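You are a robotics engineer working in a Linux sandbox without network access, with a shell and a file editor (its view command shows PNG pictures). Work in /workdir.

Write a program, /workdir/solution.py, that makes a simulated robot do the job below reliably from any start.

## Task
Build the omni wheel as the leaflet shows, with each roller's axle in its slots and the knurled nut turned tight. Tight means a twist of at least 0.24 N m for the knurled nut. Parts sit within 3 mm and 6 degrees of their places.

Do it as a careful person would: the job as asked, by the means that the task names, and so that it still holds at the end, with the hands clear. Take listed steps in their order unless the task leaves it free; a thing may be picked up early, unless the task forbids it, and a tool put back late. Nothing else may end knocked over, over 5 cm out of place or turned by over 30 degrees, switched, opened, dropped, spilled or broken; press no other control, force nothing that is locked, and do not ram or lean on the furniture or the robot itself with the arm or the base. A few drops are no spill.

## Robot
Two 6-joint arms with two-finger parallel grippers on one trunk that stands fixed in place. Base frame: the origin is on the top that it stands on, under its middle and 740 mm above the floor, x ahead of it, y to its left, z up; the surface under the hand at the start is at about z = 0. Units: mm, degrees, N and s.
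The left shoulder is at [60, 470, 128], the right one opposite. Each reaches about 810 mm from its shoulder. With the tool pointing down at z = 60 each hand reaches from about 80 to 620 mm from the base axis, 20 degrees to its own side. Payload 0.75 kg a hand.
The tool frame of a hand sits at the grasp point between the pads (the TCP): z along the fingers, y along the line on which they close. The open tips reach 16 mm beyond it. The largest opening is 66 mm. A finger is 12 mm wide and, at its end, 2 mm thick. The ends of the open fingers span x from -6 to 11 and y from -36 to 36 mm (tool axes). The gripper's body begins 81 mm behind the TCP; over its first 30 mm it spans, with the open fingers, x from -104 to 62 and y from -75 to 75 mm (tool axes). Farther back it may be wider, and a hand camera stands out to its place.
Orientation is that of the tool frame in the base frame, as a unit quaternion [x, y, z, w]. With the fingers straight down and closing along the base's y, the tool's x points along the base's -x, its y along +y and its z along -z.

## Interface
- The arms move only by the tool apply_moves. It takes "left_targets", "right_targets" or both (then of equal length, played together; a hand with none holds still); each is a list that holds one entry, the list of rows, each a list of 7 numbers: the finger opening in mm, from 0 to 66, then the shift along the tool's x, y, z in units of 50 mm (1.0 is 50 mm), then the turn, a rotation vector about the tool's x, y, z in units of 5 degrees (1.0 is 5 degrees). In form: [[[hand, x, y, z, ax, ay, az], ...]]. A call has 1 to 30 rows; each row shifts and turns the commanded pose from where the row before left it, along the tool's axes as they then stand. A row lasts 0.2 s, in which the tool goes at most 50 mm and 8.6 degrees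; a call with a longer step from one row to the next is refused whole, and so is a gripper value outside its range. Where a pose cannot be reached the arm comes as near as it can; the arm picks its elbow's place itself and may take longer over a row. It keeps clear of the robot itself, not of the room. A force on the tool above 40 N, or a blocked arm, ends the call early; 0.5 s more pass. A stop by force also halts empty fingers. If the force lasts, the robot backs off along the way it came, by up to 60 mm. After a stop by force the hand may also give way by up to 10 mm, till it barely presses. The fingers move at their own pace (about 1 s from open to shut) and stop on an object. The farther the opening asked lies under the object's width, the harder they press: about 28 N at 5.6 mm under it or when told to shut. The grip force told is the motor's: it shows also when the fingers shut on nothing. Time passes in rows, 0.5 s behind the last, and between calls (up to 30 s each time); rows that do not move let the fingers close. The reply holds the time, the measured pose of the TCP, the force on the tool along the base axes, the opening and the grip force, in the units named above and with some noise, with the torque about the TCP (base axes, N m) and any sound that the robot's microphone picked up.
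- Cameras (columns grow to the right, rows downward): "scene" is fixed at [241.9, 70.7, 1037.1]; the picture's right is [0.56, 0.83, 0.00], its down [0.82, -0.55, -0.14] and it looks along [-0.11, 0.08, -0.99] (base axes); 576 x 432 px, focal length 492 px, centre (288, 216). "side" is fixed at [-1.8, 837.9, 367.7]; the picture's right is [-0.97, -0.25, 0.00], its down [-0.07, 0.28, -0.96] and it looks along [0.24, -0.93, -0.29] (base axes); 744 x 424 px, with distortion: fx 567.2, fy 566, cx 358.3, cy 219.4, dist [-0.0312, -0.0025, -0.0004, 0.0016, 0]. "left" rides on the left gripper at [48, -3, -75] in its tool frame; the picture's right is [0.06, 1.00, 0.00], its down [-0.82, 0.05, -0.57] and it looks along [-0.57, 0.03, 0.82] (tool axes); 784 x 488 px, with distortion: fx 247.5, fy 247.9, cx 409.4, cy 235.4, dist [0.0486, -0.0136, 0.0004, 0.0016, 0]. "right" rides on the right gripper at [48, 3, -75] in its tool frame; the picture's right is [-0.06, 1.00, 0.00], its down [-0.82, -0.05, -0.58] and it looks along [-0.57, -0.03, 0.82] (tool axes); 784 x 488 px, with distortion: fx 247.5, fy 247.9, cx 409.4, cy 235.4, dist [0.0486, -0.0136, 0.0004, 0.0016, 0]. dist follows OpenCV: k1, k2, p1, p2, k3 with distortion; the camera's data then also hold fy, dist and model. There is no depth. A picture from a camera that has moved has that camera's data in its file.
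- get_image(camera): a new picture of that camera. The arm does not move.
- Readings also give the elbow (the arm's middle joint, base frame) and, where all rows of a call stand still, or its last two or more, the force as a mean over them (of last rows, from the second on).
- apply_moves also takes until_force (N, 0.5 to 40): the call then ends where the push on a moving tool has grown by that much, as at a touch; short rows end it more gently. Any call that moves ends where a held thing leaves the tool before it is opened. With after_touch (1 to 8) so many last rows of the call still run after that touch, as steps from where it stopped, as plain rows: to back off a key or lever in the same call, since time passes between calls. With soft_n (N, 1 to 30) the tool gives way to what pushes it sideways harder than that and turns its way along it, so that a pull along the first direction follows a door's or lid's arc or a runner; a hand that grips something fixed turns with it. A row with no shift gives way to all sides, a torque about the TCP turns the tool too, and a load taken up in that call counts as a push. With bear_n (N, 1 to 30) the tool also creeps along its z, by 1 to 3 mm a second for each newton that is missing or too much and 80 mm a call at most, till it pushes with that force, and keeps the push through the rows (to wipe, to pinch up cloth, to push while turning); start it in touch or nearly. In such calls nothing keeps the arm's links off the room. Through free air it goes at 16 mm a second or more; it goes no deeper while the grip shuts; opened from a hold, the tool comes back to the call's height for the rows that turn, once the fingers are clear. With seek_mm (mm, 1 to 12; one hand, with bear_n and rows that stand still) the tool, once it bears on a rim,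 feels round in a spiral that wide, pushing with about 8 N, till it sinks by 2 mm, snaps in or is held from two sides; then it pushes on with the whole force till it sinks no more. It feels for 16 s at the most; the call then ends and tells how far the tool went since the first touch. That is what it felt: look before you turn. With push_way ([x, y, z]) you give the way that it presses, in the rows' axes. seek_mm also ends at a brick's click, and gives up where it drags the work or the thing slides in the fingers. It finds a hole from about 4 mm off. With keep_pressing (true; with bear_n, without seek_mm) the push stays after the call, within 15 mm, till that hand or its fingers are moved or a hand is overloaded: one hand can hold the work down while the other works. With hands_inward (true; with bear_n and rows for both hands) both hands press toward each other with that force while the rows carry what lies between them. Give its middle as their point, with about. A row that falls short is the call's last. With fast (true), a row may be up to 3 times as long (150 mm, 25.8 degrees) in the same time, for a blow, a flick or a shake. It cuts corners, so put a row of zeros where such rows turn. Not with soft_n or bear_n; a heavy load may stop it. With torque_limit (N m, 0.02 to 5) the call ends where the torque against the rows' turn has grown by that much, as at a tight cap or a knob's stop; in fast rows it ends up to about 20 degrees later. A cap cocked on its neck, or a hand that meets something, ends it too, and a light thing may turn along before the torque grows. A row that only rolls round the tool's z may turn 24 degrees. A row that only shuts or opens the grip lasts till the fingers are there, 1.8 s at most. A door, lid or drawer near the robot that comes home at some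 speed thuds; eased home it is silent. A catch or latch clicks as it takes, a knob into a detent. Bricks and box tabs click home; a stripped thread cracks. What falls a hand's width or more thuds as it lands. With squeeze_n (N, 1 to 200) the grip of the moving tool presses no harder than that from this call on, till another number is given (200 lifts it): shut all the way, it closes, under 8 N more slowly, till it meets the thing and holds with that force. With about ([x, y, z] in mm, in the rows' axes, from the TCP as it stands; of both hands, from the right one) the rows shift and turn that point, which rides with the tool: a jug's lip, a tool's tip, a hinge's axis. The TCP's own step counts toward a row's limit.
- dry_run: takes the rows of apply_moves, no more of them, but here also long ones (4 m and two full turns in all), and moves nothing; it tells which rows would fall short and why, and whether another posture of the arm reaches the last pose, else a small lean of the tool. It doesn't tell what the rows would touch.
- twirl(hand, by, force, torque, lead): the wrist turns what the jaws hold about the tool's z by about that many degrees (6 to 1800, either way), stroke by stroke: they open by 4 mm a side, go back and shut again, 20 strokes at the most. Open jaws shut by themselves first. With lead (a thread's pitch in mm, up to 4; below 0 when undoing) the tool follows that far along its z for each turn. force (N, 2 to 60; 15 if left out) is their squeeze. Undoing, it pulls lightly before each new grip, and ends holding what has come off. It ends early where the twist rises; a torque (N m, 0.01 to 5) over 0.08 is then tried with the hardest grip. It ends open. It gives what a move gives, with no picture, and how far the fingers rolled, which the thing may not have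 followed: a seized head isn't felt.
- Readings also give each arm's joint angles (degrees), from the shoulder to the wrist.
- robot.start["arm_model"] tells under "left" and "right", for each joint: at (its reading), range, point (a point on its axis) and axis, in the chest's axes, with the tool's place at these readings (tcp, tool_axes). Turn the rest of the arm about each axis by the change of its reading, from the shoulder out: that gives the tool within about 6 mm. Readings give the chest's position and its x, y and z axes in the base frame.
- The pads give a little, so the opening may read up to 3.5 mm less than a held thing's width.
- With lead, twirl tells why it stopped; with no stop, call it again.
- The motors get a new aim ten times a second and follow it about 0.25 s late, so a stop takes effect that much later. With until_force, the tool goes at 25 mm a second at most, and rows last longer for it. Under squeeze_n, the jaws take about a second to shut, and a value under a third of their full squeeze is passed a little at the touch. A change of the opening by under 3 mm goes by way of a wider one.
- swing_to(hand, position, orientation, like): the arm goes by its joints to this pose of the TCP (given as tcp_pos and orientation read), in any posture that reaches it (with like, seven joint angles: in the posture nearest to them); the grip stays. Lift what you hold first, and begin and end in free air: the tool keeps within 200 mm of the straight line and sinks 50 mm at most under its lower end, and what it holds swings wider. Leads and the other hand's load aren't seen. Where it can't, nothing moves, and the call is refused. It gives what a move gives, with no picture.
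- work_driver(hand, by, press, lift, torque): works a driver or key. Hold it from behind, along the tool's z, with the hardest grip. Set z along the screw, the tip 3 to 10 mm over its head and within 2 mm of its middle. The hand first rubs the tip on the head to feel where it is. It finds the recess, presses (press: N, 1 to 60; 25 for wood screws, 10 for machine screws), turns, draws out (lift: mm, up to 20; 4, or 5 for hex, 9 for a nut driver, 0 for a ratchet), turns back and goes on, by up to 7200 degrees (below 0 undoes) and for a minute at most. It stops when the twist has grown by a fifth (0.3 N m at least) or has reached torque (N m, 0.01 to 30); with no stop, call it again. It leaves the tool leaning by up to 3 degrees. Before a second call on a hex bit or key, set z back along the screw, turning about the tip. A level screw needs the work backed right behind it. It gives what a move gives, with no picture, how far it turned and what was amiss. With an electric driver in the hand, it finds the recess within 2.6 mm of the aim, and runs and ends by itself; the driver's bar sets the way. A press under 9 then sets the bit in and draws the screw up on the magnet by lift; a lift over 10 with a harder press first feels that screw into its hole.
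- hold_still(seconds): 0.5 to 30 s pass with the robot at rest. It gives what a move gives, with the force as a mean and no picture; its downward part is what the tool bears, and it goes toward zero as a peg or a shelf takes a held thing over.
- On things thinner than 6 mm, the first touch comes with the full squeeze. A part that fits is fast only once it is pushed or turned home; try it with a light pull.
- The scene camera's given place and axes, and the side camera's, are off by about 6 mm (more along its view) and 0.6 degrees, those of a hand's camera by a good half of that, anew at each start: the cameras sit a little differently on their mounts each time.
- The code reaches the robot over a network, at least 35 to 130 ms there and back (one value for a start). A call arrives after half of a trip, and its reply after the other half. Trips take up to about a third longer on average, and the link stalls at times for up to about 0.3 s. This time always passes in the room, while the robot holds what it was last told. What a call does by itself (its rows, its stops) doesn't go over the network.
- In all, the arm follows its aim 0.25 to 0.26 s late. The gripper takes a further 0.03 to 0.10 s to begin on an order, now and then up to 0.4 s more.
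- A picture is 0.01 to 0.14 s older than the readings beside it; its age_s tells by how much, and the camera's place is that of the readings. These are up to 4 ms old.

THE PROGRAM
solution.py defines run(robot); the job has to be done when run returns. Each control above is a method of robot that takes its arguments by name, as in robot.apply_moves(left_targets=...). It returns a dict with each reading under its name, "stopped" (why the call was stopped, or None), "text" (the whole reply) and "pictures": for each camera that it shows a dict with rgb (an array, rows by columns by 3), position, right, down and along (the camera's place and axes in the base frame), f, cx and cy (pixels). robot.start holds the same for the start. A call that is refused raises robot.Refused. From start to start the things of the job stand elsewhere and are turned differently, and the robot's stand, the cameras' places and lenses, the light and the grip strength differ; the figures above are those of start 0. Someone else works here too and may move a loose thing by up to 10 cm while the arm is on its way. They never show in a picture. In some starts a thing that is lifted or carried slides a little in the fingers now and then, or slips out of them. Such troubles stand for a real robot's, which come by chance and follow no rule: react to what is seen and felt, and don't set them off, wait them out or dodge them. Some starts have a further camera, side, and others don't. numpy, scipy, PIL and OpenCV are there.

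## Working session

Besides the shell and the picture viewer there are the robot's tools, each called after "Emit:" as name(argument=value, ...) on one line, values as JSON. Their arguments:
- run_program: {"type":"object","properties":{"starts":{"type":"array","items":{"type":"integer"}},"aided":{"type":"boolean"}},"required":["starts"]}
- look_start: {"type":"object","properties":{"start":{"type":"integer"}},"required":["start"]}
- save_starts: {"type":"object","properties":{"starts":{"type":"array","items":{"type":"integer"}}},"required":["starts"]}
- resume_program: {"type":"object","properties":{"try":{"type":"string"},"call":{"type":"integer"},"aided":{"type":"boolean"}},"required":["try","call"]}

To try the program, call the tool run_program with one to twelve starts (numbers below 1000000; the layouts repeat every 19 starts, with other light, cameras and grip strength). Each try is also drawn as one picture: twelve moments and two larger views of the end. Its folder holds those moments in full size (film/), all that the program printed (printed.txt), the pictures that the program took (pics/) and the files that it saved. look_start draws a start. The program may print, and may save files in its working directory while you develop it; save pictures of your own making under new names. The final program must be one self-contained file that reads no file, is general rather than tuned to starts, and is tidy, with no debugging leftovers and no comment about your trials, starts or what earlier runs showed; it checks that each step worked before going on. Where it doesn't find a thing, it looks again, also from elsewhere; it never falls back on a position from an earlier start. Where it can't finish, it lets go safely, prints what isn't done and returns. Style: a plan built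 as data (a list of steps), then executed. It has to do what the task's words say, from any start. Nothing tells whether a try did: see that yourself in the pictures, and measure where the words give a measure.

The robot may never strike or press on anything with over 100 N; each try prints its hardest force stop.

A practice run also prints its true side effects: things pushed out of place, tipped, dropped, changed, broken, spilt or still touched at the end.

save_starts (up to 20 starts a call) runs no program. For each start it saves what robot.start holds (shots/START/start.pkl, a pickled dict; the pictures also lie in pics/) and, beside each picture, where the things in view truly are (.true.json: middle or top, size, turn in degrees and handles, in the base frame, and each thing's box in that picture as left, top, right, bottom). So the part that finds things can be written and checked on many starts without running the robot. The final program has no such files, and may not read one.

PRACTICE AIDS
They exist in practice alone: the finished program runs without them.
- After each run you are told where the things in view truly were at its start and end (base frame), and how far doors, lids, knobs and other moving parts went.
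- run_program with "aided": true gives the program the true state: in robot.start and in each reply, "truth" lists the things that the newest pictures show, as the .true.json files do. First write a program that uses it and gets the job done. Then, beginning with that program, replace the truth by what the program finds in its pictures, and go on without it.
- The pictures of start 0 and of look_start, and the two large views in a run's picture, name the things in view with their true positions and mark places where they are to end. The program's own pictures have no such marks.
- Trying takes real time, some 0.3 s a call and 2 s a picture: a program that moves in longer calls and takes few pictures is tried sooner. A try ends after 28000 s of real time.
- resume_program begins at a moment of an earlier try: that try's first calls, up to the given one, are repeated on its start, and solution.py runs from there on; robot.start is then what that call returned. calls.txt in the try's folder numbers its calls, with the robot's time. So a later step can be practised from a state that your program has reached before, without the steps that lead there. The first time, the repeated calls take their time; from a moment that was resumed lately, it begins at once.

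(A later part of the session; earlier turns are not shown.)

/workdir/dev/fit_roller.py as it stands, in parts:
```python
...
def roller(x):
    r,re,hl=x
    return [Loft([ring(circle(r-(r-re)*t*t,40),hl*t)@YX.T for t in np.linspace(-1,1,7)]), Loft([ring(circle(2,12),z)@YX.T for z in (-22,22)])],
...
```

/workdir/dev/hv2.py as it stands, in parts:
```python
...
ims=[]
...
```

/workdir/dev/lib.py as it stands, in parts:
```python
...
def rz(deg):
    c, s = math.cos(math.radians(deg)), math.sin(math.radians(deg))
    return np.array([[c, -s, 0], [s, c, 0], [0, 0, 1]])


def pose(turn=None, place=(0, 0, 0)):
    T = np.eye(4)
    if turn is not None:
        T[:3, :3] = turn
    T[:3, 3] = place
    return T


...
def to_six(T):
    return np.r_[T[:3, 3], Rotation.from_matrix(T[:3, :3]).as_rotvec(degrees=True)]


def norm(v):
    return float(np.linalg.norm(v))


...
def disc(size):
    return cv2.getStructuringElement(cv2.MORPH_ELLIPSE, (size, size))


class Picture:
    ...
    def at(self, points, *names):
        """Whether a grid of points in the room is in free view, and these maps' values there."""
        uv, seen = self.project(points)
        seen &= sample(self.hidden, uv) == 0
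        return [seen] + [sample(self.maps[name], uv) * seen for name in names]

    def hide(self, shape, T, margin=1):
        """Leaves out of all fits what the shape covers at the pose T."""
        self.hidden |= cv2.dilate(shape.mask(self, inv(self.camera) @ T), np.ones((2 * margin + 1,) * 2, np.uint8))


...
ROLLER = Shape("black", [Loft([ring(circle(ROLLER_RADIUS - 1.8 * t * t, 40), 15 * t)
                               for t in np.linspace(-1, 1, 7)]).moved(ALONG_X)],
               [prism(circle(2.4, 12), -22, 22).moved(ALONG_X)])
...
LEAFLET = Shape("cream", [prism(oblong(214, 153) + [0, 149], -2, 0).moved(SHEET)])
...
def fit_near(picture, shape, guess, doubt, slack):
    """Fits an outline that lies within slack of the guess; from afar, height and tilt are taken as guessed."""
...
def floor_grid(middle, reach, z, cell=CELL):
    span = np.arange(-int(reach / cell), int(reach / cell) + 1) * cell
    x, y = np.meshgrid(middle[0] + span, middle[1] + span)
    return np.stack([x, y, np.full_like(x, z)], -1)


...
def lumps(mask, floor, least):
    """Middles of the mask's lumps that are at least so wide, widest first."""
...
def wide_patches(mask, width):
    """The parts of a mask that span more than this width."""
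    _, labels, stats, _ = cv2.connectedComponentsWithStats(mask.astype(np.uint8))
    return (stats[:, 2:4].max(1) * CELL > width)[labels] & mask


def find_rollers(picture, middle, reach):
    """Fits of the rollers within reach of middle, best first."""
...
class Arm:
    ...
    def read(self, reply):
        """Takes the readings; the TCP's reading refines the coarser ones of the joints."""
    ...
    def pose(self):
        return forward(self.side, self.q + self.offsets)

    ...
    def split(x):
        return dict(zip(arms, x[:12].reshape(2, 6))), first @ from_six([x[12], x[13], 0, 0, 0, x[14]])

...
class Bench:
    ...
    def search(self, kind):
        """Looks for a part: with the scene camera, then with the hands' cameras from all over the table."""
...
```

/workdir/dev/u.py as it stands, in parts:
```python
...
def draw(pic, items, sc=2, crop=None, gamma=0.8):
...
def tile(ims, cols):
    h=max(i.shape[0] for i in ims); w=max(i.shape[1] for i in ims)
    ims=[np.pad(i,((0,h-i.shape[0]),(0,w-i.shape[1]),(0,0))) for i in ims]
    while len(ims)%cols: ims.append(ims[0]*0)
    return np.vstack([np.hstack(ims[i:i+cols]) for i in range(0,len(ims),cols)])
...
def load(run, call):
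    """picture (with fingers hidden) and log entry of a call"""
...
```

```bash
cd /workdir && ls runs/027_start40 | head -20; grep -n -B3 "not where it was" runs/027_start40/trace.txt | cut -c1-260 | head -120
```

```text
calls.txt
film
film.png
leads.pkl
log.pkl
pics
printed.txt
solution.py
trace.txt
259-203   342         move right to (270.0 -470.0 250.0 h180.0 t0.0) miss [ 3.7  1.6 -4.6] roll 0
260-204   346         move left to (158.5 264.4 87.5 h165.4 t0.0) miss [-0.4 -1.  -0.9] roll -50
261-205   346         notice [holder@(275.2 231.1 0.0 h0.0 t0.0)]
262:205   346       !! approach the roller is not where it was
263:205   346     !! take the roller is not where it was
264:205   346   !! add_roller the roller is not where it was
--
386-290   493     approach right roller@(305.9 -109.4 11.5 h137.4 t0.0)
387-291   498         move right to (303.7 -107.4 91.5 h-42.6 t0.0) miss [-0.2 -0.1 -2.2] roll -81
388-292   498         notice []
389:292   498       !! approach the roller is not where it was
390:292   498     !! take the roller is not where it was
391:292   498   !! add_roller the roller is not where it was
--
414-296   510     approach right roller@(258.7 -140.4 11.5 h137.7 t0.0)
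415-297   514         move right to (256.5 -138.4 87.5 h-42.3 t0.0) miss [ 0.1 -0.3 -3.5] roll -78
416-298   514         notice []
417:298   514       !! approach the roller is not where it was
418:298   514     !! take the roller is not where it was
419:298   514   !! add_roller the roller is not where it was
--
566-389   688     approach right roller@(258.7 -140.4 11.5 h137.7 t0.0)
567-390   692         move right to (256.5 -138.3 87.5 h-42.3 t0.0) miss [-0.6 -1.1 -3.9] roll -79
568-391   692         notice []
569:391   692       !! approach the roller is not where it was
570:391   692     !! take the roller is not where it was
571:391   692   !! add_roller the roller is not where it was
--
600-397   711     approach right roller@(377.4 -30.9 11.5 h140.2 t0.0)
601-398   718         move right to (375.7 -28.2 87.5 h-39.8 t0.0) miss [-0.  -0.2  0.8] roll -86
602-399   718         notice []
603:399   718       !! approach the roller is not where it was
604:399   718     !! take the roller is not where it was
605:399   718   !! add_roller the roller is not where it was
--
697-440   806     approach right roller@(258.7 -140.4 11.5 h137.8 t0.0)
698-441   811         move right to (256.5 -138.4 87.5 h-42.2 t0.0) miss [-0.6 -1.8 -3.7] roll -79
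699-442   811         notice []
700:442   811       !! approach the roller is not where it was
701:442   811     !! take the roller is not where it was
702:442   811   !! add_roller the roller is not where it was
--
826-511   942     approach right roller@(267.8 -126.0 25.0 h143.6 t1.9)
827-512   945         move right to (263.5 -122.5 100.9 h-36.4 t1.9) miss [ 2.2 -2.5 -4.2] roll -84
828-513   945         notice []
829:513   945       !! approach the roller is not where it was
830:513   945     !! take the roller is not where it was
831:513   945   !! add_roller the roller is not where it was
--
854-517   957     approach right roller@(374.2 -34.2 16.4 h138.1 t2.2)
855-518   962         move right to (370.5 -29.4 92.2 h-41.9 t2.2) miss [ 0.9 -1.6  0.8] roll -83
856-519   962         notice []
857:519   962       !! approach the roller is not where it was
858:519   962     !! take the roller is not where it was
859:519   962   !! add_roller the roller is not where it was
--
951-560  1050     approach right roller@(258.7 -140.4 11.5 h137.7 t0.0)
952-561  1055         move right to (256.5 -138.4 87.5 h-42.3 t0.0) miss [ 0.4 -2.5 -4.3] roll -79
953-562  1055         notice []
954:562  1055       !! approach the roller is not where it was
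955:562  1055     !! take the roller is not where it was
956:562  1055   !! add_roller the roller is not where it was
```

```bash
cd /workdir && sed -n 1,60p runs/027_start40/trace.txt | cut -c1-420; python3 - <<'E'
import pickle
L=pickle.load(open('runs/027_start40/log.pkl','rb'))
for t in L[0][6]: print(t['name'],t['centre'],t.get('yaw'),t.get('tilt'))
print([ (e[0],e[1]) for e in L if e[1]=='scene'])
E
```

```text
  0     0 survey
  0     0   search lower hub
  0     0         resume
  2     4         move left to (218.0 331.6 250.0 h180.0 t0.0) miss [ 2.1  2.8 -4.6] roll -41
  3     6         move left to (270.0 470.0 250.0 h180.0 t0.0) miss [ 1.1 -0.1 -1.7] roll 0
  3     6         resume
  5    10         move right to (191.4 -306.2 250.0 h-179.8 t0.0) miss [ 2.5 -3.  -4.3] roll 51
  6    13         move right to (270.0 -470.0 250.0 h180.0 t0.0) miss [ 2.  -0.5 -2.3] roll -0
  7    13           fit blue fit((349.4 -68.4 0.0 h47.5 t0.0),113,0.76)
  7    13           fit orange fit((81.0 -181.5 0.0 h14.8 t0.0),162,0.98)
  7    13         notice [holder@(307.7 225.6 0.0 h-0.2 t0.0) upper hub@(81.0 -181.5 0.0 h14.8 t0.0) roller@(155.9 257.7 11.5 h-11.8 t0.0) roller@(308.5 102.6 11.5 h-13.4 t0.0) roller@(436.0 104.0 11.5 h-16.5 t0.0) roller@(229.4 -35.4 11.5 h-11.1 t0.0) roller@(130.8 29.4 11.5 h56.9 t0.0) roller@(449.7 264.7 11.5 h27.2 t0.0) nut@(347.9 -233.1 0.0 h-0.0 t0.0) lower hub@(349.4 -68.4 0.0 h47.5 t0.0)]
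  7    13       overlook leaflet (490.0 -34.0 0.0 h3.0 t0.0) bin [484. 426.]
  7    13 calibrate
  8    17     move left to (270.0 470.0 250.0 h180.0 t0.0) miss [ 1.4  0.3 -1.2] roll 0
  9    17     calibrate_mount left True [ 45.   -5.1 -75.  -28.5 -26.2  83.6]
 10    19     move right to (270.0 -470.0 250.0 h180.0 t0.0) miss [ 1.4 -0.2 -1.5] roll -0
 11    19     calibrate_mount right True [ 48.2   0.6 -78.2 -26.8 -28.4  90. ]
 12    25     move left to (306.8 10.9 140.0 h28.3 t0.0) miss [ 0.2 -2.1  2.9] roll 90
 13    25     fit blue fit((340.0 -62.3 1.3 h48.7 t3.0),377,0.88)
 14    27     move left to (316.4 13.9 140.0 h29.3 t0.0) miss [-0.5 -1.4  2.8] roll 90
 15    27     fit blue fit((355.6 -55.7 0.2 h48.6 t0.2),390,0.88)
 16    31     move left to (395.6 58.2 150.0 h119.4 t0.0) miss [ 1.3 -1.   3.8] roll 10
 17    31     fit blue fit((357.1 -56.6 -0.2 h48.8 t0.4),190,0.89)
 18    34     move left to (237.5 -30.4 150.0 h119.3 t0.0) miss [ 0.5 -0.4  1.8] roll -10
 19    34     fit blue fit((355.8 -56.4 -1.2 h48.3 t0.4),197,0.92)
 20    38     move left to (317.9 14.3 140.0 h-150.5 t0.0) miss [-0.8  0.4  2.3] roll -90
 21    38     fit blue fit((357.9 -54.8 0.1 h48.6 t0.3),426,0.88)
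 22    43     move left to (327.9 -3.0 80.0 h119.5 t0.0) miss [0.7 0.6 4. ] roll 0
 23    43     fit blue fit((357.8 -54.9 -0.2 h48.5 t0.1),369,0.95)
 24    48     move left to (270.0 470.0 250.0 h180.0 t0.0) miss [ 3.8 -0.6 -4.4] roll -0
 25    52     move right to (305.2 -127.9 140.0 h144.4 t0.0) miss [ 0.5 -2.4  1. ] roll 90
 26    52     fit blue fit((347.4 -67.9 -0.1 h42.1 t2.8),412,0.89)
 27    54     move right to (372.7 -26.8 140.0 h144.8 t0.0) miss [-0.2 -2.2  2.4] roll 90
 28    54     fit blue fit((349.0 -59.2 -0.8 h47.7 t0.6),423,0.80)
 29    59     move right to (275.3 -8.7 150.0 h-125.2 t0.0) miss [0.9 1.5 2.1] roll 10
 30    59     fit blue fit((349.0 -59.9 -0.1 h47.8 t0.4),347,0.87)
 31    62     move right to (421.9 -112.6 150.0 h-125.2 t0.0) miss [ 0.2 -1.3 -0.3] roll -10
 32    62     fit blue fit((349.5 -59.8 -0.5 h47.6 t0.1),400,0.93)
 33    66     move right to (349.1 -61.1 140.0 h-35.3 t0.0) miss [-0.3  0.9  1.3] roll -90
 34    66     fit blue fit((348.8 -60.3 0.2 h47.7 t0.6),452,0.82)
 35    70     move right to (349.1 -61.1 80.0 h-125.3 t0.0) miss [1.  0.7 1. ] roll 0
 36    70     fit blue fit((349.6 -60.9 0.2 h47.7 t0.1),473,0.83)
 36    70   search lower hub
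 37    75         move right to (270.0 -470.0 250.0 h180.0 t0.0) miss [ 5.8  0.7 -3.9] roll 0
 38    75           fit blue fit((349.2 -61.0 0.0 h47.5 t0.0),113,0.80)
 38    75           fit orange fit((80.8 -174.0 0.0 h14.9 t0.0),162,0.98)
 38    75         notice [holder@(307.6 233.0 0.0 h0.1 t0.0) upper hub@(80.8 -174.0 0.0 h14.9 t0.0) roller@(155.7 265.1 11.5 h-11.8 t0.0) roller@(308.4 110.0 11.5 h-13.4 t0.0) roller@(435.8 111.4 11.5 h-16.5 t0.0) roller@(229.2 -28.0 11.5 h-11.2 t0.0) roller@(449.5 272.2 11.5 h26.6 t0.0) roller@(130.6 36.9 11.5 h57.0 t0.0) nut@(347.8 -225.7 0.0 h-0.0 t0.0) lower hub@(349.2 -61.0 0.0 h47.5 t0.0)]
 38    75       overlook leaflet (490.0 -26.0 0.0 h3.0 t0.0) bin [484. 434.]
 38    75   = [ 1.   0.4 -0.4 -3.2 -0.3  0. ] [ 1.   0.3 -0.2 -2.2 -1.  -4. ] scene [-0.2  7.5  0. ]
 38    75 inspect
 39    81     move right to (357.9 -48.7 105.0 h-125.3 t0.0) miss [3.  0.7 2.7] roll 0
 40    81     fit blue fit((349.5 -60.5 0.0 h47.7 t0.5),309,0.80)
 40    81     seat False [0. 0. 0. 0. 0. 0.] 0 0.00
 40    81     seat False [0. 0. 0. 0. 0. 0.] 0 0.00
 40    81     seat False [0. 0. 0. 0. 0. 0.] 0 0.00
 40    81     seat False [-0.2  2.4 -0.5 -0.   0.9 -1.5] 19 0.35
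 40    81     seat False [-1.7  0.9 -1.8  0.  -3.6  1.6] 5 0.07
 40    81     seat False [ 0.4  0.3 -0.9 -0.  -1.5  3.5] 7 0.13
 40    81       fit blue fit((349.5 -60.5 0.0 h47.7 t0.5),309,0.80)
 40    81     notice [roller@(230.5 -28.6 11.5 h-12.6 t0.0) lower hub@(349.5 -60.5 0.0 h47.7 t0.0)]
lower hub [347.0, -62.0, 23.0] 108.0 0
roller [446.0, 269.0, 12.0] 28.0 0
roller [306.0, 107.0, 12.0] -14.0 0
roller [130.0, 34.0, 12.0] 57.0 0
roller [154.0, 261.0, 12.0] -12.0 0
roller [228.0, -30.0, 12.0] 167.0 0
roller [433.0, 109.0, 12.0] -15.0 0
upper hub [82.0, -176.0, 10.0] 75.0 0
knurled nut [347.0, -226.0, 8.0] -155.0 0
roller holder [305.0, 230.0, 10.0] -90.0 0
parts bin [590.0, 500.0, 63.0] -90.0 0
tape measure [640.0, -440.0, 33.0] -65.0 1
[(7, 'scene'), (38, 'scene'), (146, 'scene'), (207, 'scene'), (288, 'scene'), (294, 'scene'), (300, 'scene'), (354, 'scene'), (387, 'scene'), (393, 'scene'), (397, 'scene'), (401, 'scene'), (405, 'scene'), (438, 'scene'), (444, 'scene'), (448, 'scene'), (481, 'scene'), (515, 'scene'), (521, 'scene'), (525, 'scene'), (558, 'scene'), (564, 'scene'), (568, 'scene'), (601, 'scene')]
```

```bash
cd /workdir && cat > dev/show.py <<'E'
import sys
from u import *
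run=sys.argv[1]; ims=[]
for c in sys.argv[2:]:
    r=run
    if ':' in c: r,c=c.split(':'); r=run.split('_')[0]+'_start'+r
    p,e=load(r,int(c)); im=draw(p,[],1,gamma=.85)
    if e[1]=='scene': im=cv2.resize(im,None,fx=1.36,fy=1.36,interpolation=cv2.INTER_CUBIC)
    cv2.putText(im,'%s %s'%(r[4:],c),(5,20),0,.6,(0,0,255),2); ims.append(im)
cv2.imwrite('/workdir/dev/v.png',tile(ims,min(2,len(ims))))
E
cd dev && python3 show.py 027_start40 205 292 298 399 294 300; sed -n 205,266p ../runs/027_start40/trace.txt | cut -c1-330
```

```text
153   263         nudge z44.5 miss [ 1.9 -0.8  0.4  0.3  0.2 -0. ] F[ 1.8 -1.4  3.9]
154   264         nudge z44.5 miss [ 2.  -0.6  0.7  0.3  0.2  0.1] F[ 2.7 -2.1  3.6]
155   265         nudge z44.5 miss [1.3 0.1 1.1 0.3 0.2 0. ] F[ 1.9 -2.2  3.3]
156   266         nudge z33.5 miss [-0.5  0.  -1.4  0.4  0.2  0.1] F[ 1.1 -1.9  4. ]
157   268         nudge z25.5 miss [-0.7 -0.5  0.3  0.4  0.2  0.1] F[ 2.4 -1.6  3.7]
158   269         nudge z19.5 miss [0.  0.2 0.1 0.4 0.3 0.1] F[ 2.2 -0.6  4.8]
158   269       descend 
159   271       set_grip 15.5 -> 21.2
162   275       see_load (2.1 -0.1 6.8 h179.9 t0.4) pitch 0.4
162   275   lay_aside left [right]
162   275     put_down left (260.0 20.0 11.5 h27.7 t0.0)
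163   279         move left to (261.8 21.0 86.3 h-152.4 t0.4) miss [1.8 2.  2.8] roll -94
164   279         see_load (2.0 -0.1 6.9 h179.8 t0.4) pitch 0.4
166   283           nudge z27.4 miss [ 1.1  0.7 -0.3 -0.1  0.1  0.1] F[ 1.2 -3.1  3.9]
167   284           nudge z22.4 miss [ 1.  -0.2  0.5  0.   0.1  0.1] F[ 1.5 -3.4  3.7]
168   285           nudge z18.4 miss [ 0.3  0.8 -0.1 -0.1  0.1 -0. ] F[ 1.6 -2.9  4.1]
168   285         descend 
169   286         set_grip 33.2 -> 33.2
171   290   take right roller@(260.0 20.0 11.5 h27.7 t0.0)
171   290     approach right roller@(260.0 20.0 11.5 h27.7 t0.0)
172   295         move left to (270.0 470.0 250.0 h180.0 t0.0) miss [ 4.1 -1.6 -4.3] roll -1
173   300         resume
175   302         move right to (262.7 21.4 87.5 h-152.3 t0.0) miss [ 1.2 -2.3  2.1] roll 40
176   302           fit blue fit((349.0 -62.1 -0.4 h47.5 t0.3),116,0.94)
176   302         notice [roller@(259.4 16.8 11.5 h27.1 t0.0) lower hub@(349.0 -62.1 0.0 h47.5 t0.0)]
176   302       = [roller@(259.4 16.8 11.5 h27.1 t0.0) hold(0.1,(262.0 18.2 19.5 h-152.9 t0.0),37,23)]
178   306         nudge z44.5 miss [-0.3 -0.4  0.2  0.1  0.4 -0.1] F[1.2 2.6 4.3]
179   308         nudge z33.5 miss [-0.  -0.4  1.2  0.2  0.6 -0.1] F[-0.5 -1.5  2.7]
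180   309         nudge z25.5 miss [-0.3 -0.1 -1.   0.1  0.5 -0.1] F[0.7 1.8 3.5]
181   310         nudge z19.5 miss [ 0.2  0.2  0.   0.1  0.5 -0. ] F[1.  2.4 4. ]
181   310       descend 
182   312       set_grip 15.5 -> 21.0
185   316       see_load (1.9 -0.0 7.4 h179.8 t2.6) pitch -2.6
186   321     move right to (312.2 -99.0 74.3 h-42.7 t2.6) miss [ 1.1  0.2 -1. ] roll -82
187   321     see_load (2.0 -0.0 7.4 h179.9 t2.7) pitch -2.7
187   321     fit blue fit((348.8 -61.2 0.6 h47.6 t0.4),277,0.81)
189   323     see_load (2.0 -0.1 7.2 h179.9 t2.7) pitch -2.7
189   323     fit blue fit((349.0 -61.5 0.2 h47.5 t0.4),291,0.86)
190   324       nudge z43.1 miss [-1.9  0.2  0.4  0.2  0.1 -0.3] F[2.3 1.7 4. ]
191   326       nudge z38.1 miss [-1.3  1.2  1.  -0.3  0.2 -0.1] F[-1.1 -0.8  2.9]
192   327       nudge z34.1 miss [-0.2  0.2 -1.4 -0.2  0.1  0. ] F[0.8 1.4 3.2]
193   328       nudge z30.1 miss [ 0.3  0.8  0.2 -0.1  0.1  0. ] F[0.9 1.9 4.8]
194   329       nudge z26.6 miss [ 0.2  0.7  0.6 -0.3  0.1 -0. ] F[0.5 0.9 2.7]
195   330       nudge z26.6 miss [ 0.2  0.8  1.1 -0.4  0.1 -0. ] F[ 0.  -1.   2.3]
196   330       nudge z26.6 miss [ 0.4  1.1  2.7 -0.6  0.2  0. ] F[-1.9 -3.4  2. ]
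197   331       nudge z22.6 miss [ 0.4  1.3  0.1 -0.7  0.2  0. ] F[-3.6 -6.7  1.4]
198   332       nudge z19.4 miss [ 0.3  0.7  0.2 -0.9  0.2 -0. ] F[-4.3 -5.5  2.6]
198   332     descend 
199   333     set_grip 33.0 -> 33.0
202   337     fit blue fit((348.7 -61.1 0.2 h47.6 t0.3),344,0.82)
202   337     seat True [-0.8  0.2 -2.1  0.   1.4 -0.1] 43 0.67
202   337 add_roller
202   337   take left roller@(155.6 265.2 11.5 h165.4 t0.0)
202   337     approach left roller@(155.6 265.2 11.5 h165.4 t0.0)
203   342         move right to (270.0 -470.0 250.0 h180.0 t0.0) miss [ 3.7  1.6 -4.6] roll 0
204   346         move left to (158.5 264.4 87.5 h165.4 t0.0) miss [-0.4 -1.  -0.9] roll -50
205   346         notice [holder@(275.2 231.1 0.0 h0.0 t0.0)]
205   346       !! approach the roller is not where it was
205   346     !! take the roller is not where it was
205   346   !! add_roller the roller is not where it was
205   346 free_hands
205   346 survey
```

View /workdir/dev/v.png

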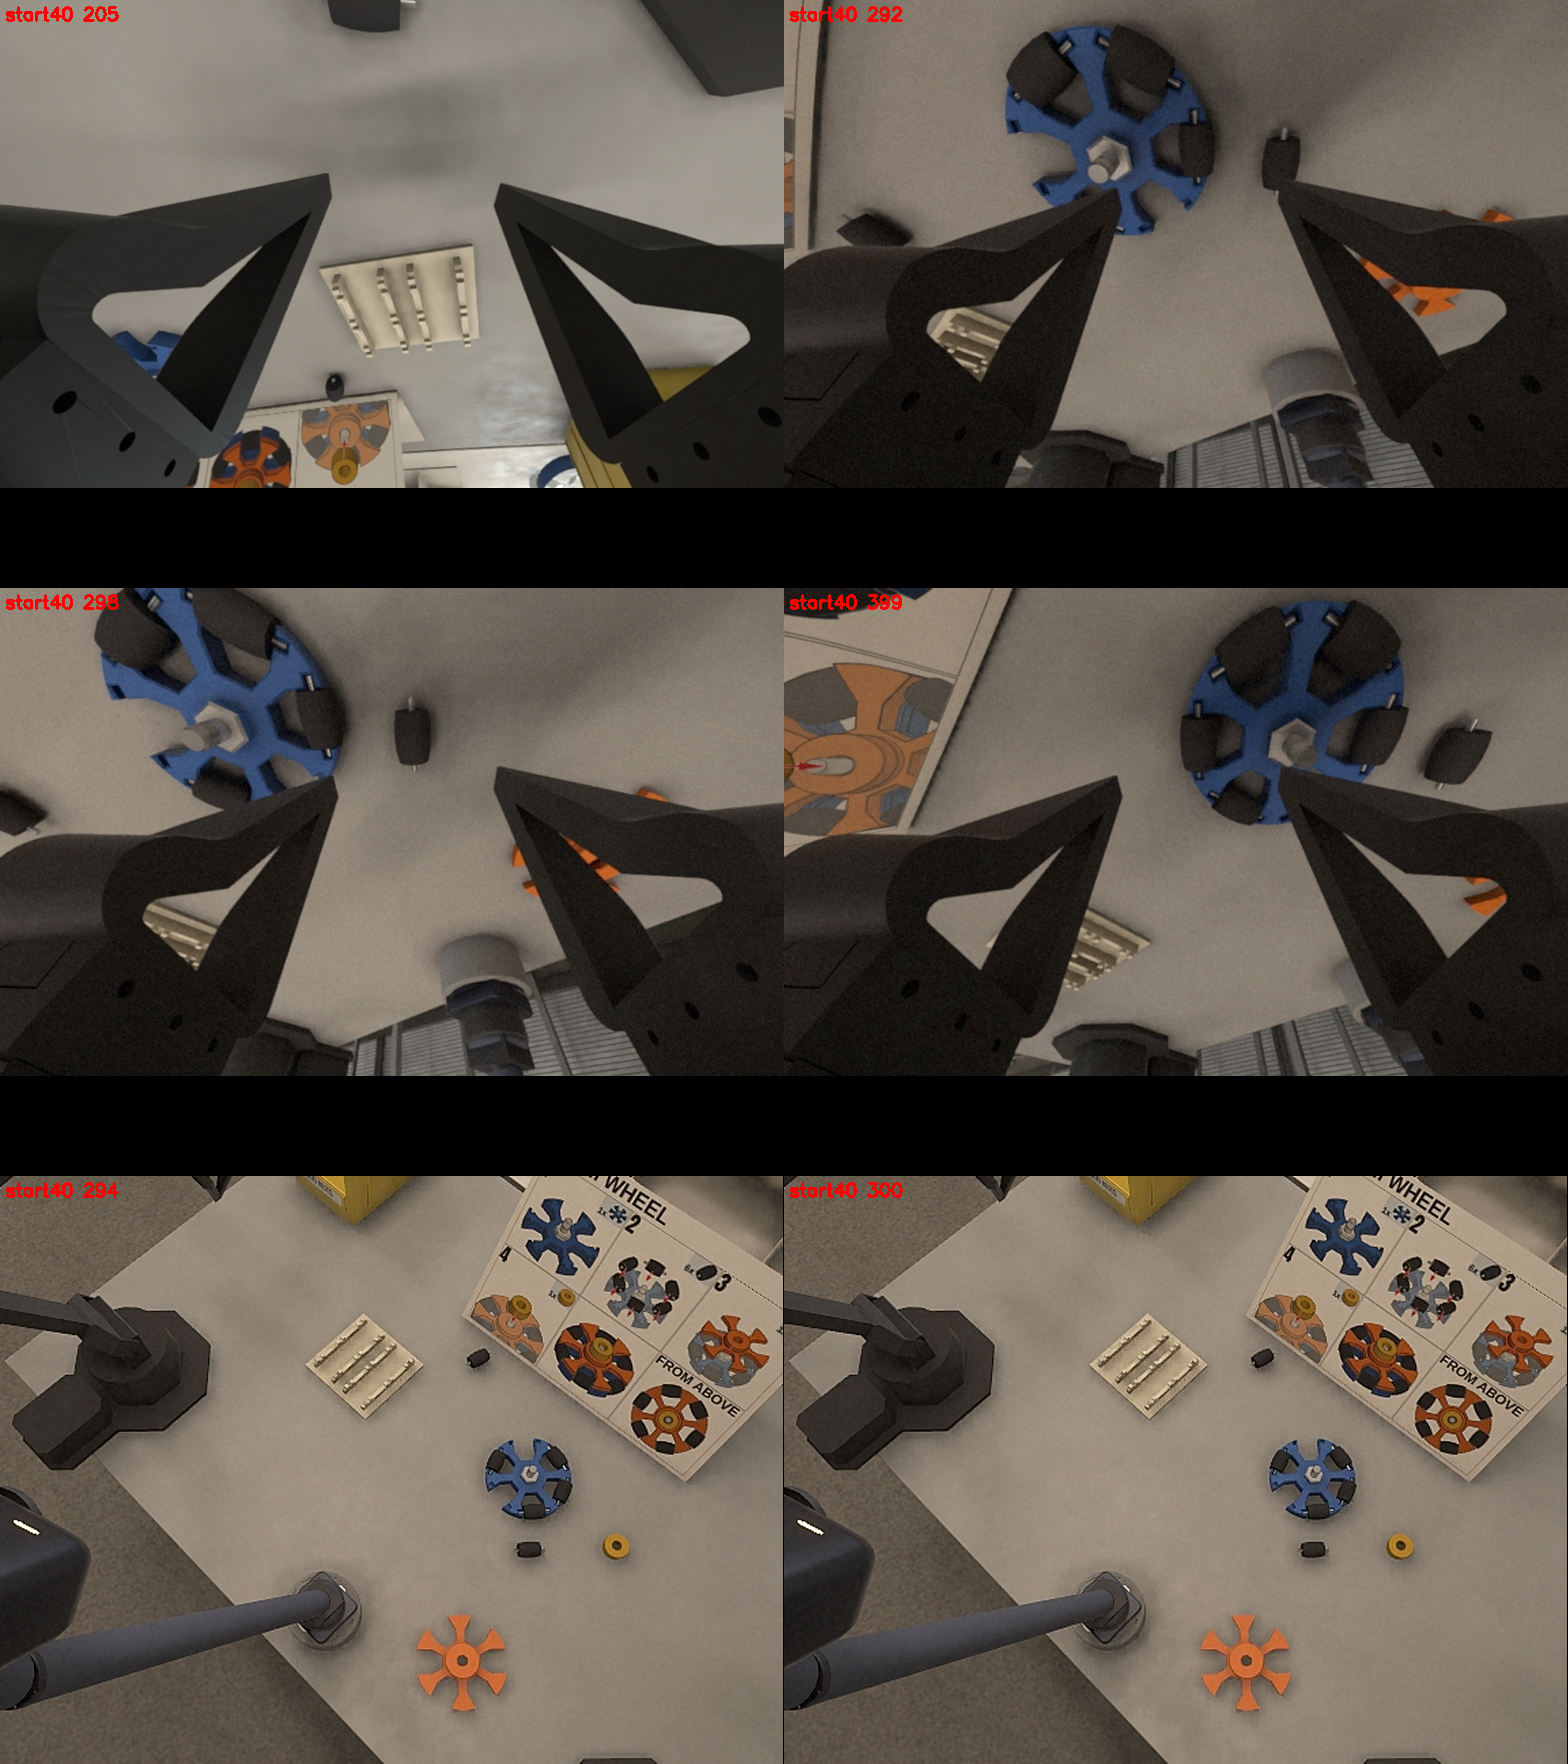

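```bash
cd /workdir/dev && cat > t1.py <<'E'
from u import *
p,e=load('027_start40',298)
print([(t['name'],t['centre'],t['yaw']) for t in e[6]])
middle=np.array([258.7,-140.4]); reach=120
floor = floor_grid(middle, reach + 30, 13.0)
seen, light, black = p.at(floor, "light", "black")
light[~seen] = np.median(light[seen])
dark = (light < 0.6 * cv2.morphologyEx(light, cv2.MORPH_CLOSE, disc(27))) & (black > 0.3)
L=lumps(dark & ~wide_patches(dark, 150), floor, 12)
print(L)
for place in L:
    print([(f.count,round(f.share,2),to_six(f.pose)) for f in [fit_near(p, ROLLER, pose(rz(yaw), place), (8, 8, 4, 0.01, 4, 25), 5) for yaw in range(0, 180, 45)]])
g=lambda a: cv2.cvtColor(cv2.resize((np.clip(a,0,1)*255).astype(np.uint8),None,fx=3,fy=3,interpolation=0),cv2.COLOR_GRAY2BGR)
g1=lambda a: cv2.cvtColor((np.clip(a,0,1)*255).astype(np.uint8),cv2.COLOR_GRAY2BGR)
cv2.imwrite('v.png',tile([g(light/1.3),g(dark*1.),g1(p.maps['light']/1.3),g1(p.maps['black'])],2))
print(p.image[140:150,410].round(), p.image[140:150,450].round())
E
python3 t1.py
```

```text
[('lower hub', [339.0, -72.0, 23.0], 108.0), ('roller', [304.0, -111.0, 13.0], 138.0), ('roller', [323.0, -22.0, 13.0], 18.0), ('roller', [355.0, -121.0, 13.0], 18.0), ('roller', [258.0, -142.0, 11.0], -42.0), ('roller', [390.0, -82.0, 13.0], -102.0), ('roller', [433.0, 109.0, 12.0], -15.0), ('upper hub', [82.0, -176.0, 10.0], 75.0), ('knurled nut', [347.0, -226.0, 8.0], -155.0), ('leaflet', [580.0, -25.0, 133.0], -87.0), ('roller holder', [305.0, 230.0, 10.0], -90.0), ('parts bin', [590.0, 500.0, 63.0], -90.0)]
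[array([ 304.7, -108.4,   13. ]), array([390.7, -78.4,  13. ]), array([328.7, -20.4,  13. ]), array([ 260.7, -142.4,   13. ]), array([ 356.7, -118.4,   13. ])]
[(14, 0.21, array([ 305.21, -107.6 ,   10.29,    0.01,   -0.68,   -2.28])), (19, 0.3, array([ 306.13, -107.29,    8.73,    0.71,   -1.7 ,   50.98])), (23, 0.37, array([ 305.35, -107.65,    9.4 ,    0.66,   -0.64,   92.02])), (39, 0.61, array([ 306.04, -108.75,   12.29,    1.33,   -0.55,  137.66]))]
[(13, 0.14, array([388.24, -82.2 ,  19.  ,  -0.  ,  -0.61,  -1.99])), (26, 0.27, array([393.73, -75.54,   7.87,  -0.24,   0.61,  55.74])), (23, 0.31, array([391.62, -78.46,  11.78,   1.93,  -1.93,  88.33])), (11, 0.12, array([394.88, -75.79,   7.42,  -2.83,   1.17, 132.6 ]))]
[(17, 0.35, array([326.81, -24.69,  17.56,  -0.  ,  -2.21,  -5.34])), (24, 0.48, array([326.76, -24.46,  14.04,  -0.73,   1.75,  45.31])), (29, 0.47, array([331.62, -19.28,   7.49,  -2.18,   2.28,  71.84])), (12, 0.26, array([327.69, -22.82,  14.4 ,  -2.06,   0.86, 149.54]))]
[(22, 0.35, array([ 260.25, -142.18,   14.12,    0.01,    1.18,  -19.  ])), (19, 0.31, array([ 264.53, -142.74,   16.45,    0.29,   -0.69,   47.46])), (17, 0.28, array([ 259.76, -141.11,   13.98,    0.02,   -0.01,   92.64])), (62, 1.0, array([ 259.52, -139.47,    9.04,    1.94,   -0.81,  138.02]))]
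[(52, 0.7, array([ 357.31, -118.83,   11.55,   -0.  ,   -1.3 ,   18.28])), (26, 0.37, array([ 357.38, -118.67,   11.24,   -0.68,    1.68,   28.12])), (16, 0.21, array([ 351.63, -117.72,   22.37,    2.35,   -2.36,   97.14])), (17, 0.25, array([ 358.  , -118.24,   11.61,   -2.94,    1.22,  127.15]))]
[[28. 25. 24.]
 [33. 28. 28.]
 [30. 24. 24.]
 [27. 22. 21.]
 [25. 22. 20.]
 [27. 24. 21.]
 [27. 23. 22.]
 [30. 27. 25.]
 [27. 25. 23.]
 [30. 28. 25.]] [[87. 79. 72.]
 [91. 82. 75.]
 [85. 78. 69.]
 [86. 80. 71.]
 [88. 81. 71.]
 [89. 83. 73.]
 [92. 87. 77.]
 [97. 92. 82.]
 [95. 88. 79.]
 [90. 85. 74.]]
```

View /workdir/dev/v.png

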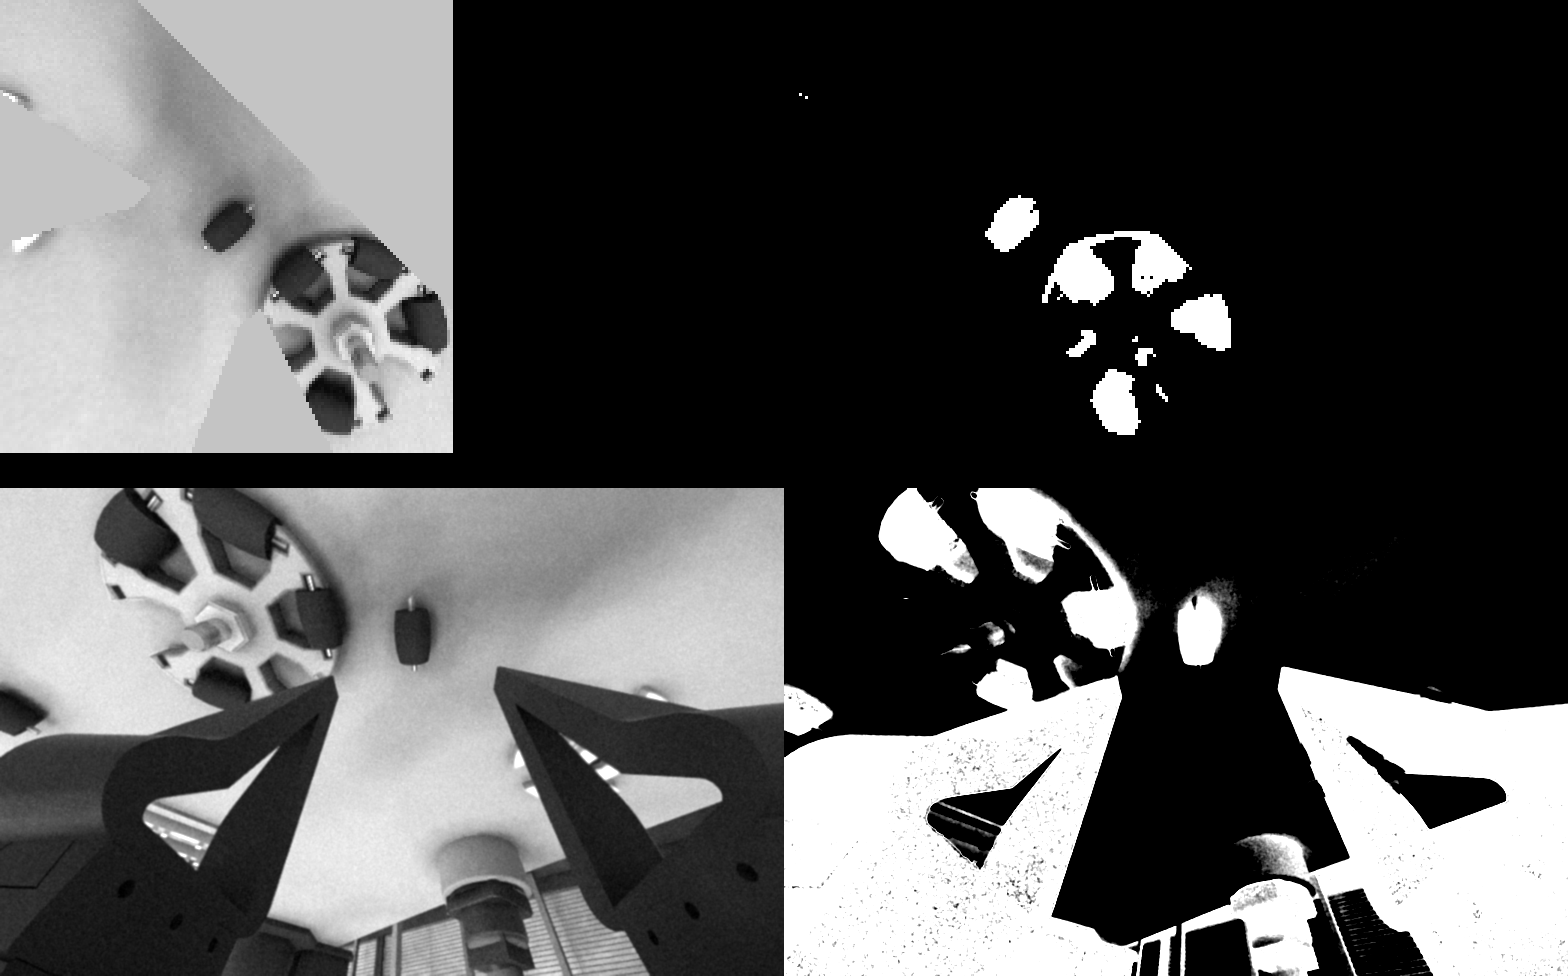

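```bash
cd /workdir/dev && cat > t2.py <<'E'
from u import *
import re
for d in sorted(glob.glob('../runs/027_*')):
    run=d.split('/')[-1]
    lines=open(d+'/trace.txt').read().split('\n')
    exp=None
    for l in lines:
        m=re.search(r'approach (left|right) roller@\((\S+) (\S+) (\S+)',l)
        if m: exp=np.array([float(x) for x in m.groups()[1:]])
        if '!! approach the roller is not' in l:
            c=int(l.split()[0])
            p,e=load(run,c)
            tr=[np.array(t['centre']) for t in e[6] if t['name']=='roller']
            dist=min([norm(t[:2]-exp[:2]) for t in tr] or [999])
            hub=e[7]['hub']
            h0=p.hidden.mean()
            fits=find_rollers(p,exp[:2],120); d0=min([norm(f.pose[:2,3]-exp[:2]) for f in fits] or [999])
            p.hide(LEAFLET,e[7]['leaflet'],2)
            fits=find_rollers(p,exp[:2],120); d1=min([norm(f.pose[:2,3]-exp[:2]) for f in fits] or [999])
            print(run[4:],c,exp,'true %.0f'%dist,'hub %.0f'%norm(exp[:2]-hub[:2,3]),'det %.0f %.0f'%(d0,d1),'hid %.2f %.2f'%(h0,p.hidden.mean()))
E
python3 t2.py
```

```text
start39 332 [248.4 -91.5  11.5] true 4 hub 52 det 49 999 hid 0.37 0.81
start39 338 [240.1 -96.7  18.3] true 13 hub 42 det 7 7 hid 0.37 0.53
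start39 344 [ 570.8 -414.8   11.5] true 431 hub 484 det 999 999 hid 0.37 0.37
start39 358 [211.9 -55.7  11.5] true 3 hub 51 det 51 999 hid 0.37 0.93
start39 369 [210.8 -61.8  20.3] true 8 hub 45 det 48 48 hid 0.37 0.51
start40 205 [155.6 265.2  11.5] true 69 hub 379 det 999 999 hid 0.39 0.43
start40 292 [ 305.9 -109.4   11.5] true 2 hub 53 det 1 999 hid 0.38 0.97
start40 298 [ 258.7 -140.4   11.5] true 2 hub 109 det 1 999 hid 0.38 1.00
start40 391 [ 258.7 -140.4   11.5] true 2 hub 109 det 1 999 hid 0.38 1.00
start40 399 [377.4 -30.9  11.5] true 3 hub 53 det 106 999 hid 0.38 0.87
start40 442 [ 258.7 -140.4   11.5] true 2 hub 109 det 1 999 hid 0.38 1.00
start40 513 [ 267.8 -126.    25. ] true 19 hub 94 det 16 999 hid 0.38 1.00
start40 519 [374.2 -34.2  16.4] true 2 hub 47 det 47 999 hid 0.38 0.86
start40 562 [ 258.7 -140.4   11.5] true 2 hub 110 det 2 999 hid 0.38 1.00
start43 282 [285.8 -31.   15.1] true 4 hub 49 det 51 999 hid 0.37 0.93
start43 294 [-51.7  59.3  11.5] true 301 hub 348 det 999 999 hid 0.36 0.72
start43 303 [ 252.  -124.7   11.5] true 4 hub 51 det 3 999 hid 0.37 1.00
start43 309 [ 348.3 -466.1   11.5] true 354 hub 398 det 999 999 hid 0.37 0.38
start43 317 [ 410.9 -453.9   11.5] true 356 hub 403 det 999 999 hid 0.37 0.38
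start46 43 [220.9 173.2  11.5] true 70 hub 233 det 76 76 hid 0.39 0.51
start46 296 [274.6 -12.4  11.5] true 8 hub 52 det 51 999 hid 0.39 0.85
start48 43 [ 567.6 -463.1   11.5] true 671 hub 576 det 999 999 hid 0.36 0.36
start48 152 [422.6 250.3  11.5] true 1 hub 360 det 4 69 hid 0.35 0.74
start48 191 [418.4 249.9  11.5] true 66 hub 357 det 64 64 hid 0.35 0.76
start48 198 [368.4 206.4  11.5] true 1 hub 292 det 3 999 hid 0.35 0.73
start48 351 [368.4 206.4  11.5] true 1 hub 290 det 4 999 hid 0.35 0.73
start51 157 [ 294.7 -446.5   11.5] true 456 hub 470 det 999 999 hid 0.36 0.36
start52 42 [ 382.7 -484.5   11.5] true 450 hub 358 det 999 999 hid 0.38 0.39
start52 77 [451.9 -46.   11.5] true 7 hub 169 det 3 999 hid 0.38 0.78
start52 139 [456.1 -48.8   7.9] true 9 hub 171 det 2 999 hid 0.38 0.78
start52 169 [120.   40.   11.5] true 5 hub 257 det 3 168 hid 0.38 0.88
start52 229 [127.1  62.   26.7] true 18 hub 267 det 21 999 hid 0.38 0.88
start52 290 [121.2  42.2  11.5] true 3 hub 257 det 1 999 hid 0.38 0.88
start52 302 [ 361.3 -130.6   11.5] true 7 hub 54 det 1 53 hid 0.38 0.68
start52 310 [ 361.  -130.7   11.5] true 7 hub 53 det 1 53 hid 0.38 0.68
start52 355 [ 381.9 -486.3   11.5] true 317 hub 360 det 999 999 hid 0.38 0.38
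start52 363 [119.4  37.1  11.5] true 8 hub 255 det 5 999 hid 0.38 0.88
start52 369 [452.4 -46.3  11.5] true 7 hub 169 det 2 999 hid 0.38 0.78
start52 444 [ 382.6 -489.1   11.5] true 318 hub 362 det 999 999 hid 0.38 0.38
start52 452 [119.4  37.1  11.5] true 8 hub 255 det 6 999 hid 0.38 0.88
start53 227 [265.2 264.5  11.5] true 1 hub 291 det 999 999 hid 0.37 0.40
start53 257 [240.   20.   11.5] true 1 hub 120 det 2 999 hid 0.36 0.97
start53 263 [240.1  20.1  11.5] true 1 hub 119 det 2 999 hid 0.36 0.97
start53 269 [240.3  20.   11.5] true 1 hub 119 det 2 999 hid 0.36 0.97
start53 275 [240.2  20.2  11.5] true 1 hub 119 det 2 999 hid 0.36 0.97
start53 281 [239.9  20.1  11.5] true 1 hub 119 det 1 999 hid 0.36 0.97
start53 287 [239.9  20.1  11.5] true 1 hub 120 det 1 999 hid 0.36 0.97
start55 42 [340.6 -76.5  22. ] true 11 hub 112 det 10 142 hid 0.37 0.66
start55 48 [337.8 -78.1  25.1] true 13 hub 110 det 12 144 hid 0.37 0.68
start55 192 [349.6 -79.8  11.5] true 4 hub 123 det 0 130 hid 0.37 0.71
start55 229 [349.6 -80.4  11.5] true 4 hub 124 det 1 130 hid 0.37 0.70
start55 235 [340.8 -76.3  22. ] true 11 hub 114 det 9 142 hid 0.37 0.63
start55 241 [340.2 -78.6  22.6] true 10 hub 115 det 9 142 hid 0.37 0.71
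start55 247 [339.2 -77.4  23.7] true 12 hub 114 det 11 143 hid 0.37 0.68
start55 253 [339.8 -76.1  22.5] true 12 hub 114 det 10 144 hid 0.37 0.63
start55 259 [338.9 -77.3  23.9] true 12 hub 113 det 11 144 hid 0.37 0.69
start55 265 [338.8 -77.6  24.1] true 12 hub 113 det 11 138 hid 0.37 0.68
start55 271 [339.2 -77.5  23.7] true 12 hub 114 det 11 142 hid 0.37 0.70
```

```bash
cd /workdir && ls runs/027_start44/film runs/027_start44/pics; head -12 runs/027_start44/trace.txt | cut -c1-250;  head -8 runs/027_start47/trace.txt | cut -c1-250; head -8 runs/027_start50/trace.txt | cut -c1-250; cd dev; python3 - <<'E'
from u import *
ims=[]
for s in (44,47,50):
    for f in sorted(glob.glob(f'/workdir/runs/027_start{s}/pics/000_*.png')):
        im=cv2.imread(f); im=cv2.resize(im,None,fx=.66,fy=.66,interpolation=cv2.INTER_AREA); cv2.putText(im,f'{s} '+f[-13:],(5,20),0,.6,(0,0,255),2); ims.append(im)
    while len(ims)%4: ims.append(ims[0]*0)
cv2.imwrite('v.png',tile(ims,4))
E
```

```text
runs/027_start44/film:
00_0s.png
01_6s.png
02_11s.png
03_11s.png
04_18s.png
05_24s.png
06_30s.png
07_35s.png
08_41s.png
09_41s.png
10_46s.png
11_48s.png

runs/027_start44/pics:
000_left.json
000_left.png
000_right.json
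000_right.png
000_scene.json
000_scene.png
000_side.json
000_side.png
  0     0 survey
  0     0   search lower hub
  0     0         resume
  2     3         move left to (240.9 363.4 250.0 h180.0 t0.0) miss [ 3.5  1.3 -4.8] roll -31
  3     6         move left to (270.0 470.0 250.0 h180.0 t0.0) miss [ 1.5  1.  -0. ] roll 0
  3     6         resume
  5    10         STOPPED stopped in row 12 (right hand): the arm was blocked (upper arm on something outside); the commanded pose is now the measured one
  5    10         !! move stopped in row 12 (right hand): the arm was blocked (upper arm on something outside); the commanded pose is now the measured one
  5    10       !! overlook stopped in row 12 (right hand): the arm was blocked (upper arm on something outside); the commanded pose is now the measured one
  5    10     !! search stopped in row 12 (right hand): the arm was blocked (upper arm on something outside); the commanded pose is now the measured one
  5    10   !! survey stopped in row 12 (right hand): the arm was blocked (upper arm on something outside); the commanded pose is now the measured one
  5    10 free_hands
  0     0 survey
  0     0   search lower hub
  0     0         resume
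  2     3         move left to (255.4 393.1 250.0 h179.9 t0.0) miss [ 3.4  1.7 -4.8] roll -21
  3     5         move left to (270.0 470.0 250.0 h180.0 t0.0) miss [1.6 1.7 0.4] roll 0
  3     5         resume
  5     9         STOPPED stopped in row 13 (right hand): the arm was blocked (upper arm on something outside); the commanded pose is now the measured one
  5     9         !! move stopped in row 13 (right hand): the arm was blocked (upper arm on something outside); the commanded pose is now the measured one
  0     0 survey
  0     0   search lower hub
  0     0         resume
  2     4         move left to (244.9 370.4 250.0 h180.0 t0.0) miss [ 3.9  2.4 -5.9] roll -28
  3     6         move left to (270.0 470.0 250.0 h180.0 t0.0) miss [1.9 0.9 0.3] roll 0
  3     6         resume
  5    10         STOPPED stopped in row 13 (right hand): the arm was blocked (upper arm on something outside); the commanded pose is now the measured one
  5    10         !! move stopped in row 13 (right hand): the arm was blocked (upper arm on something outside); the commanded pose is now the measured one
```

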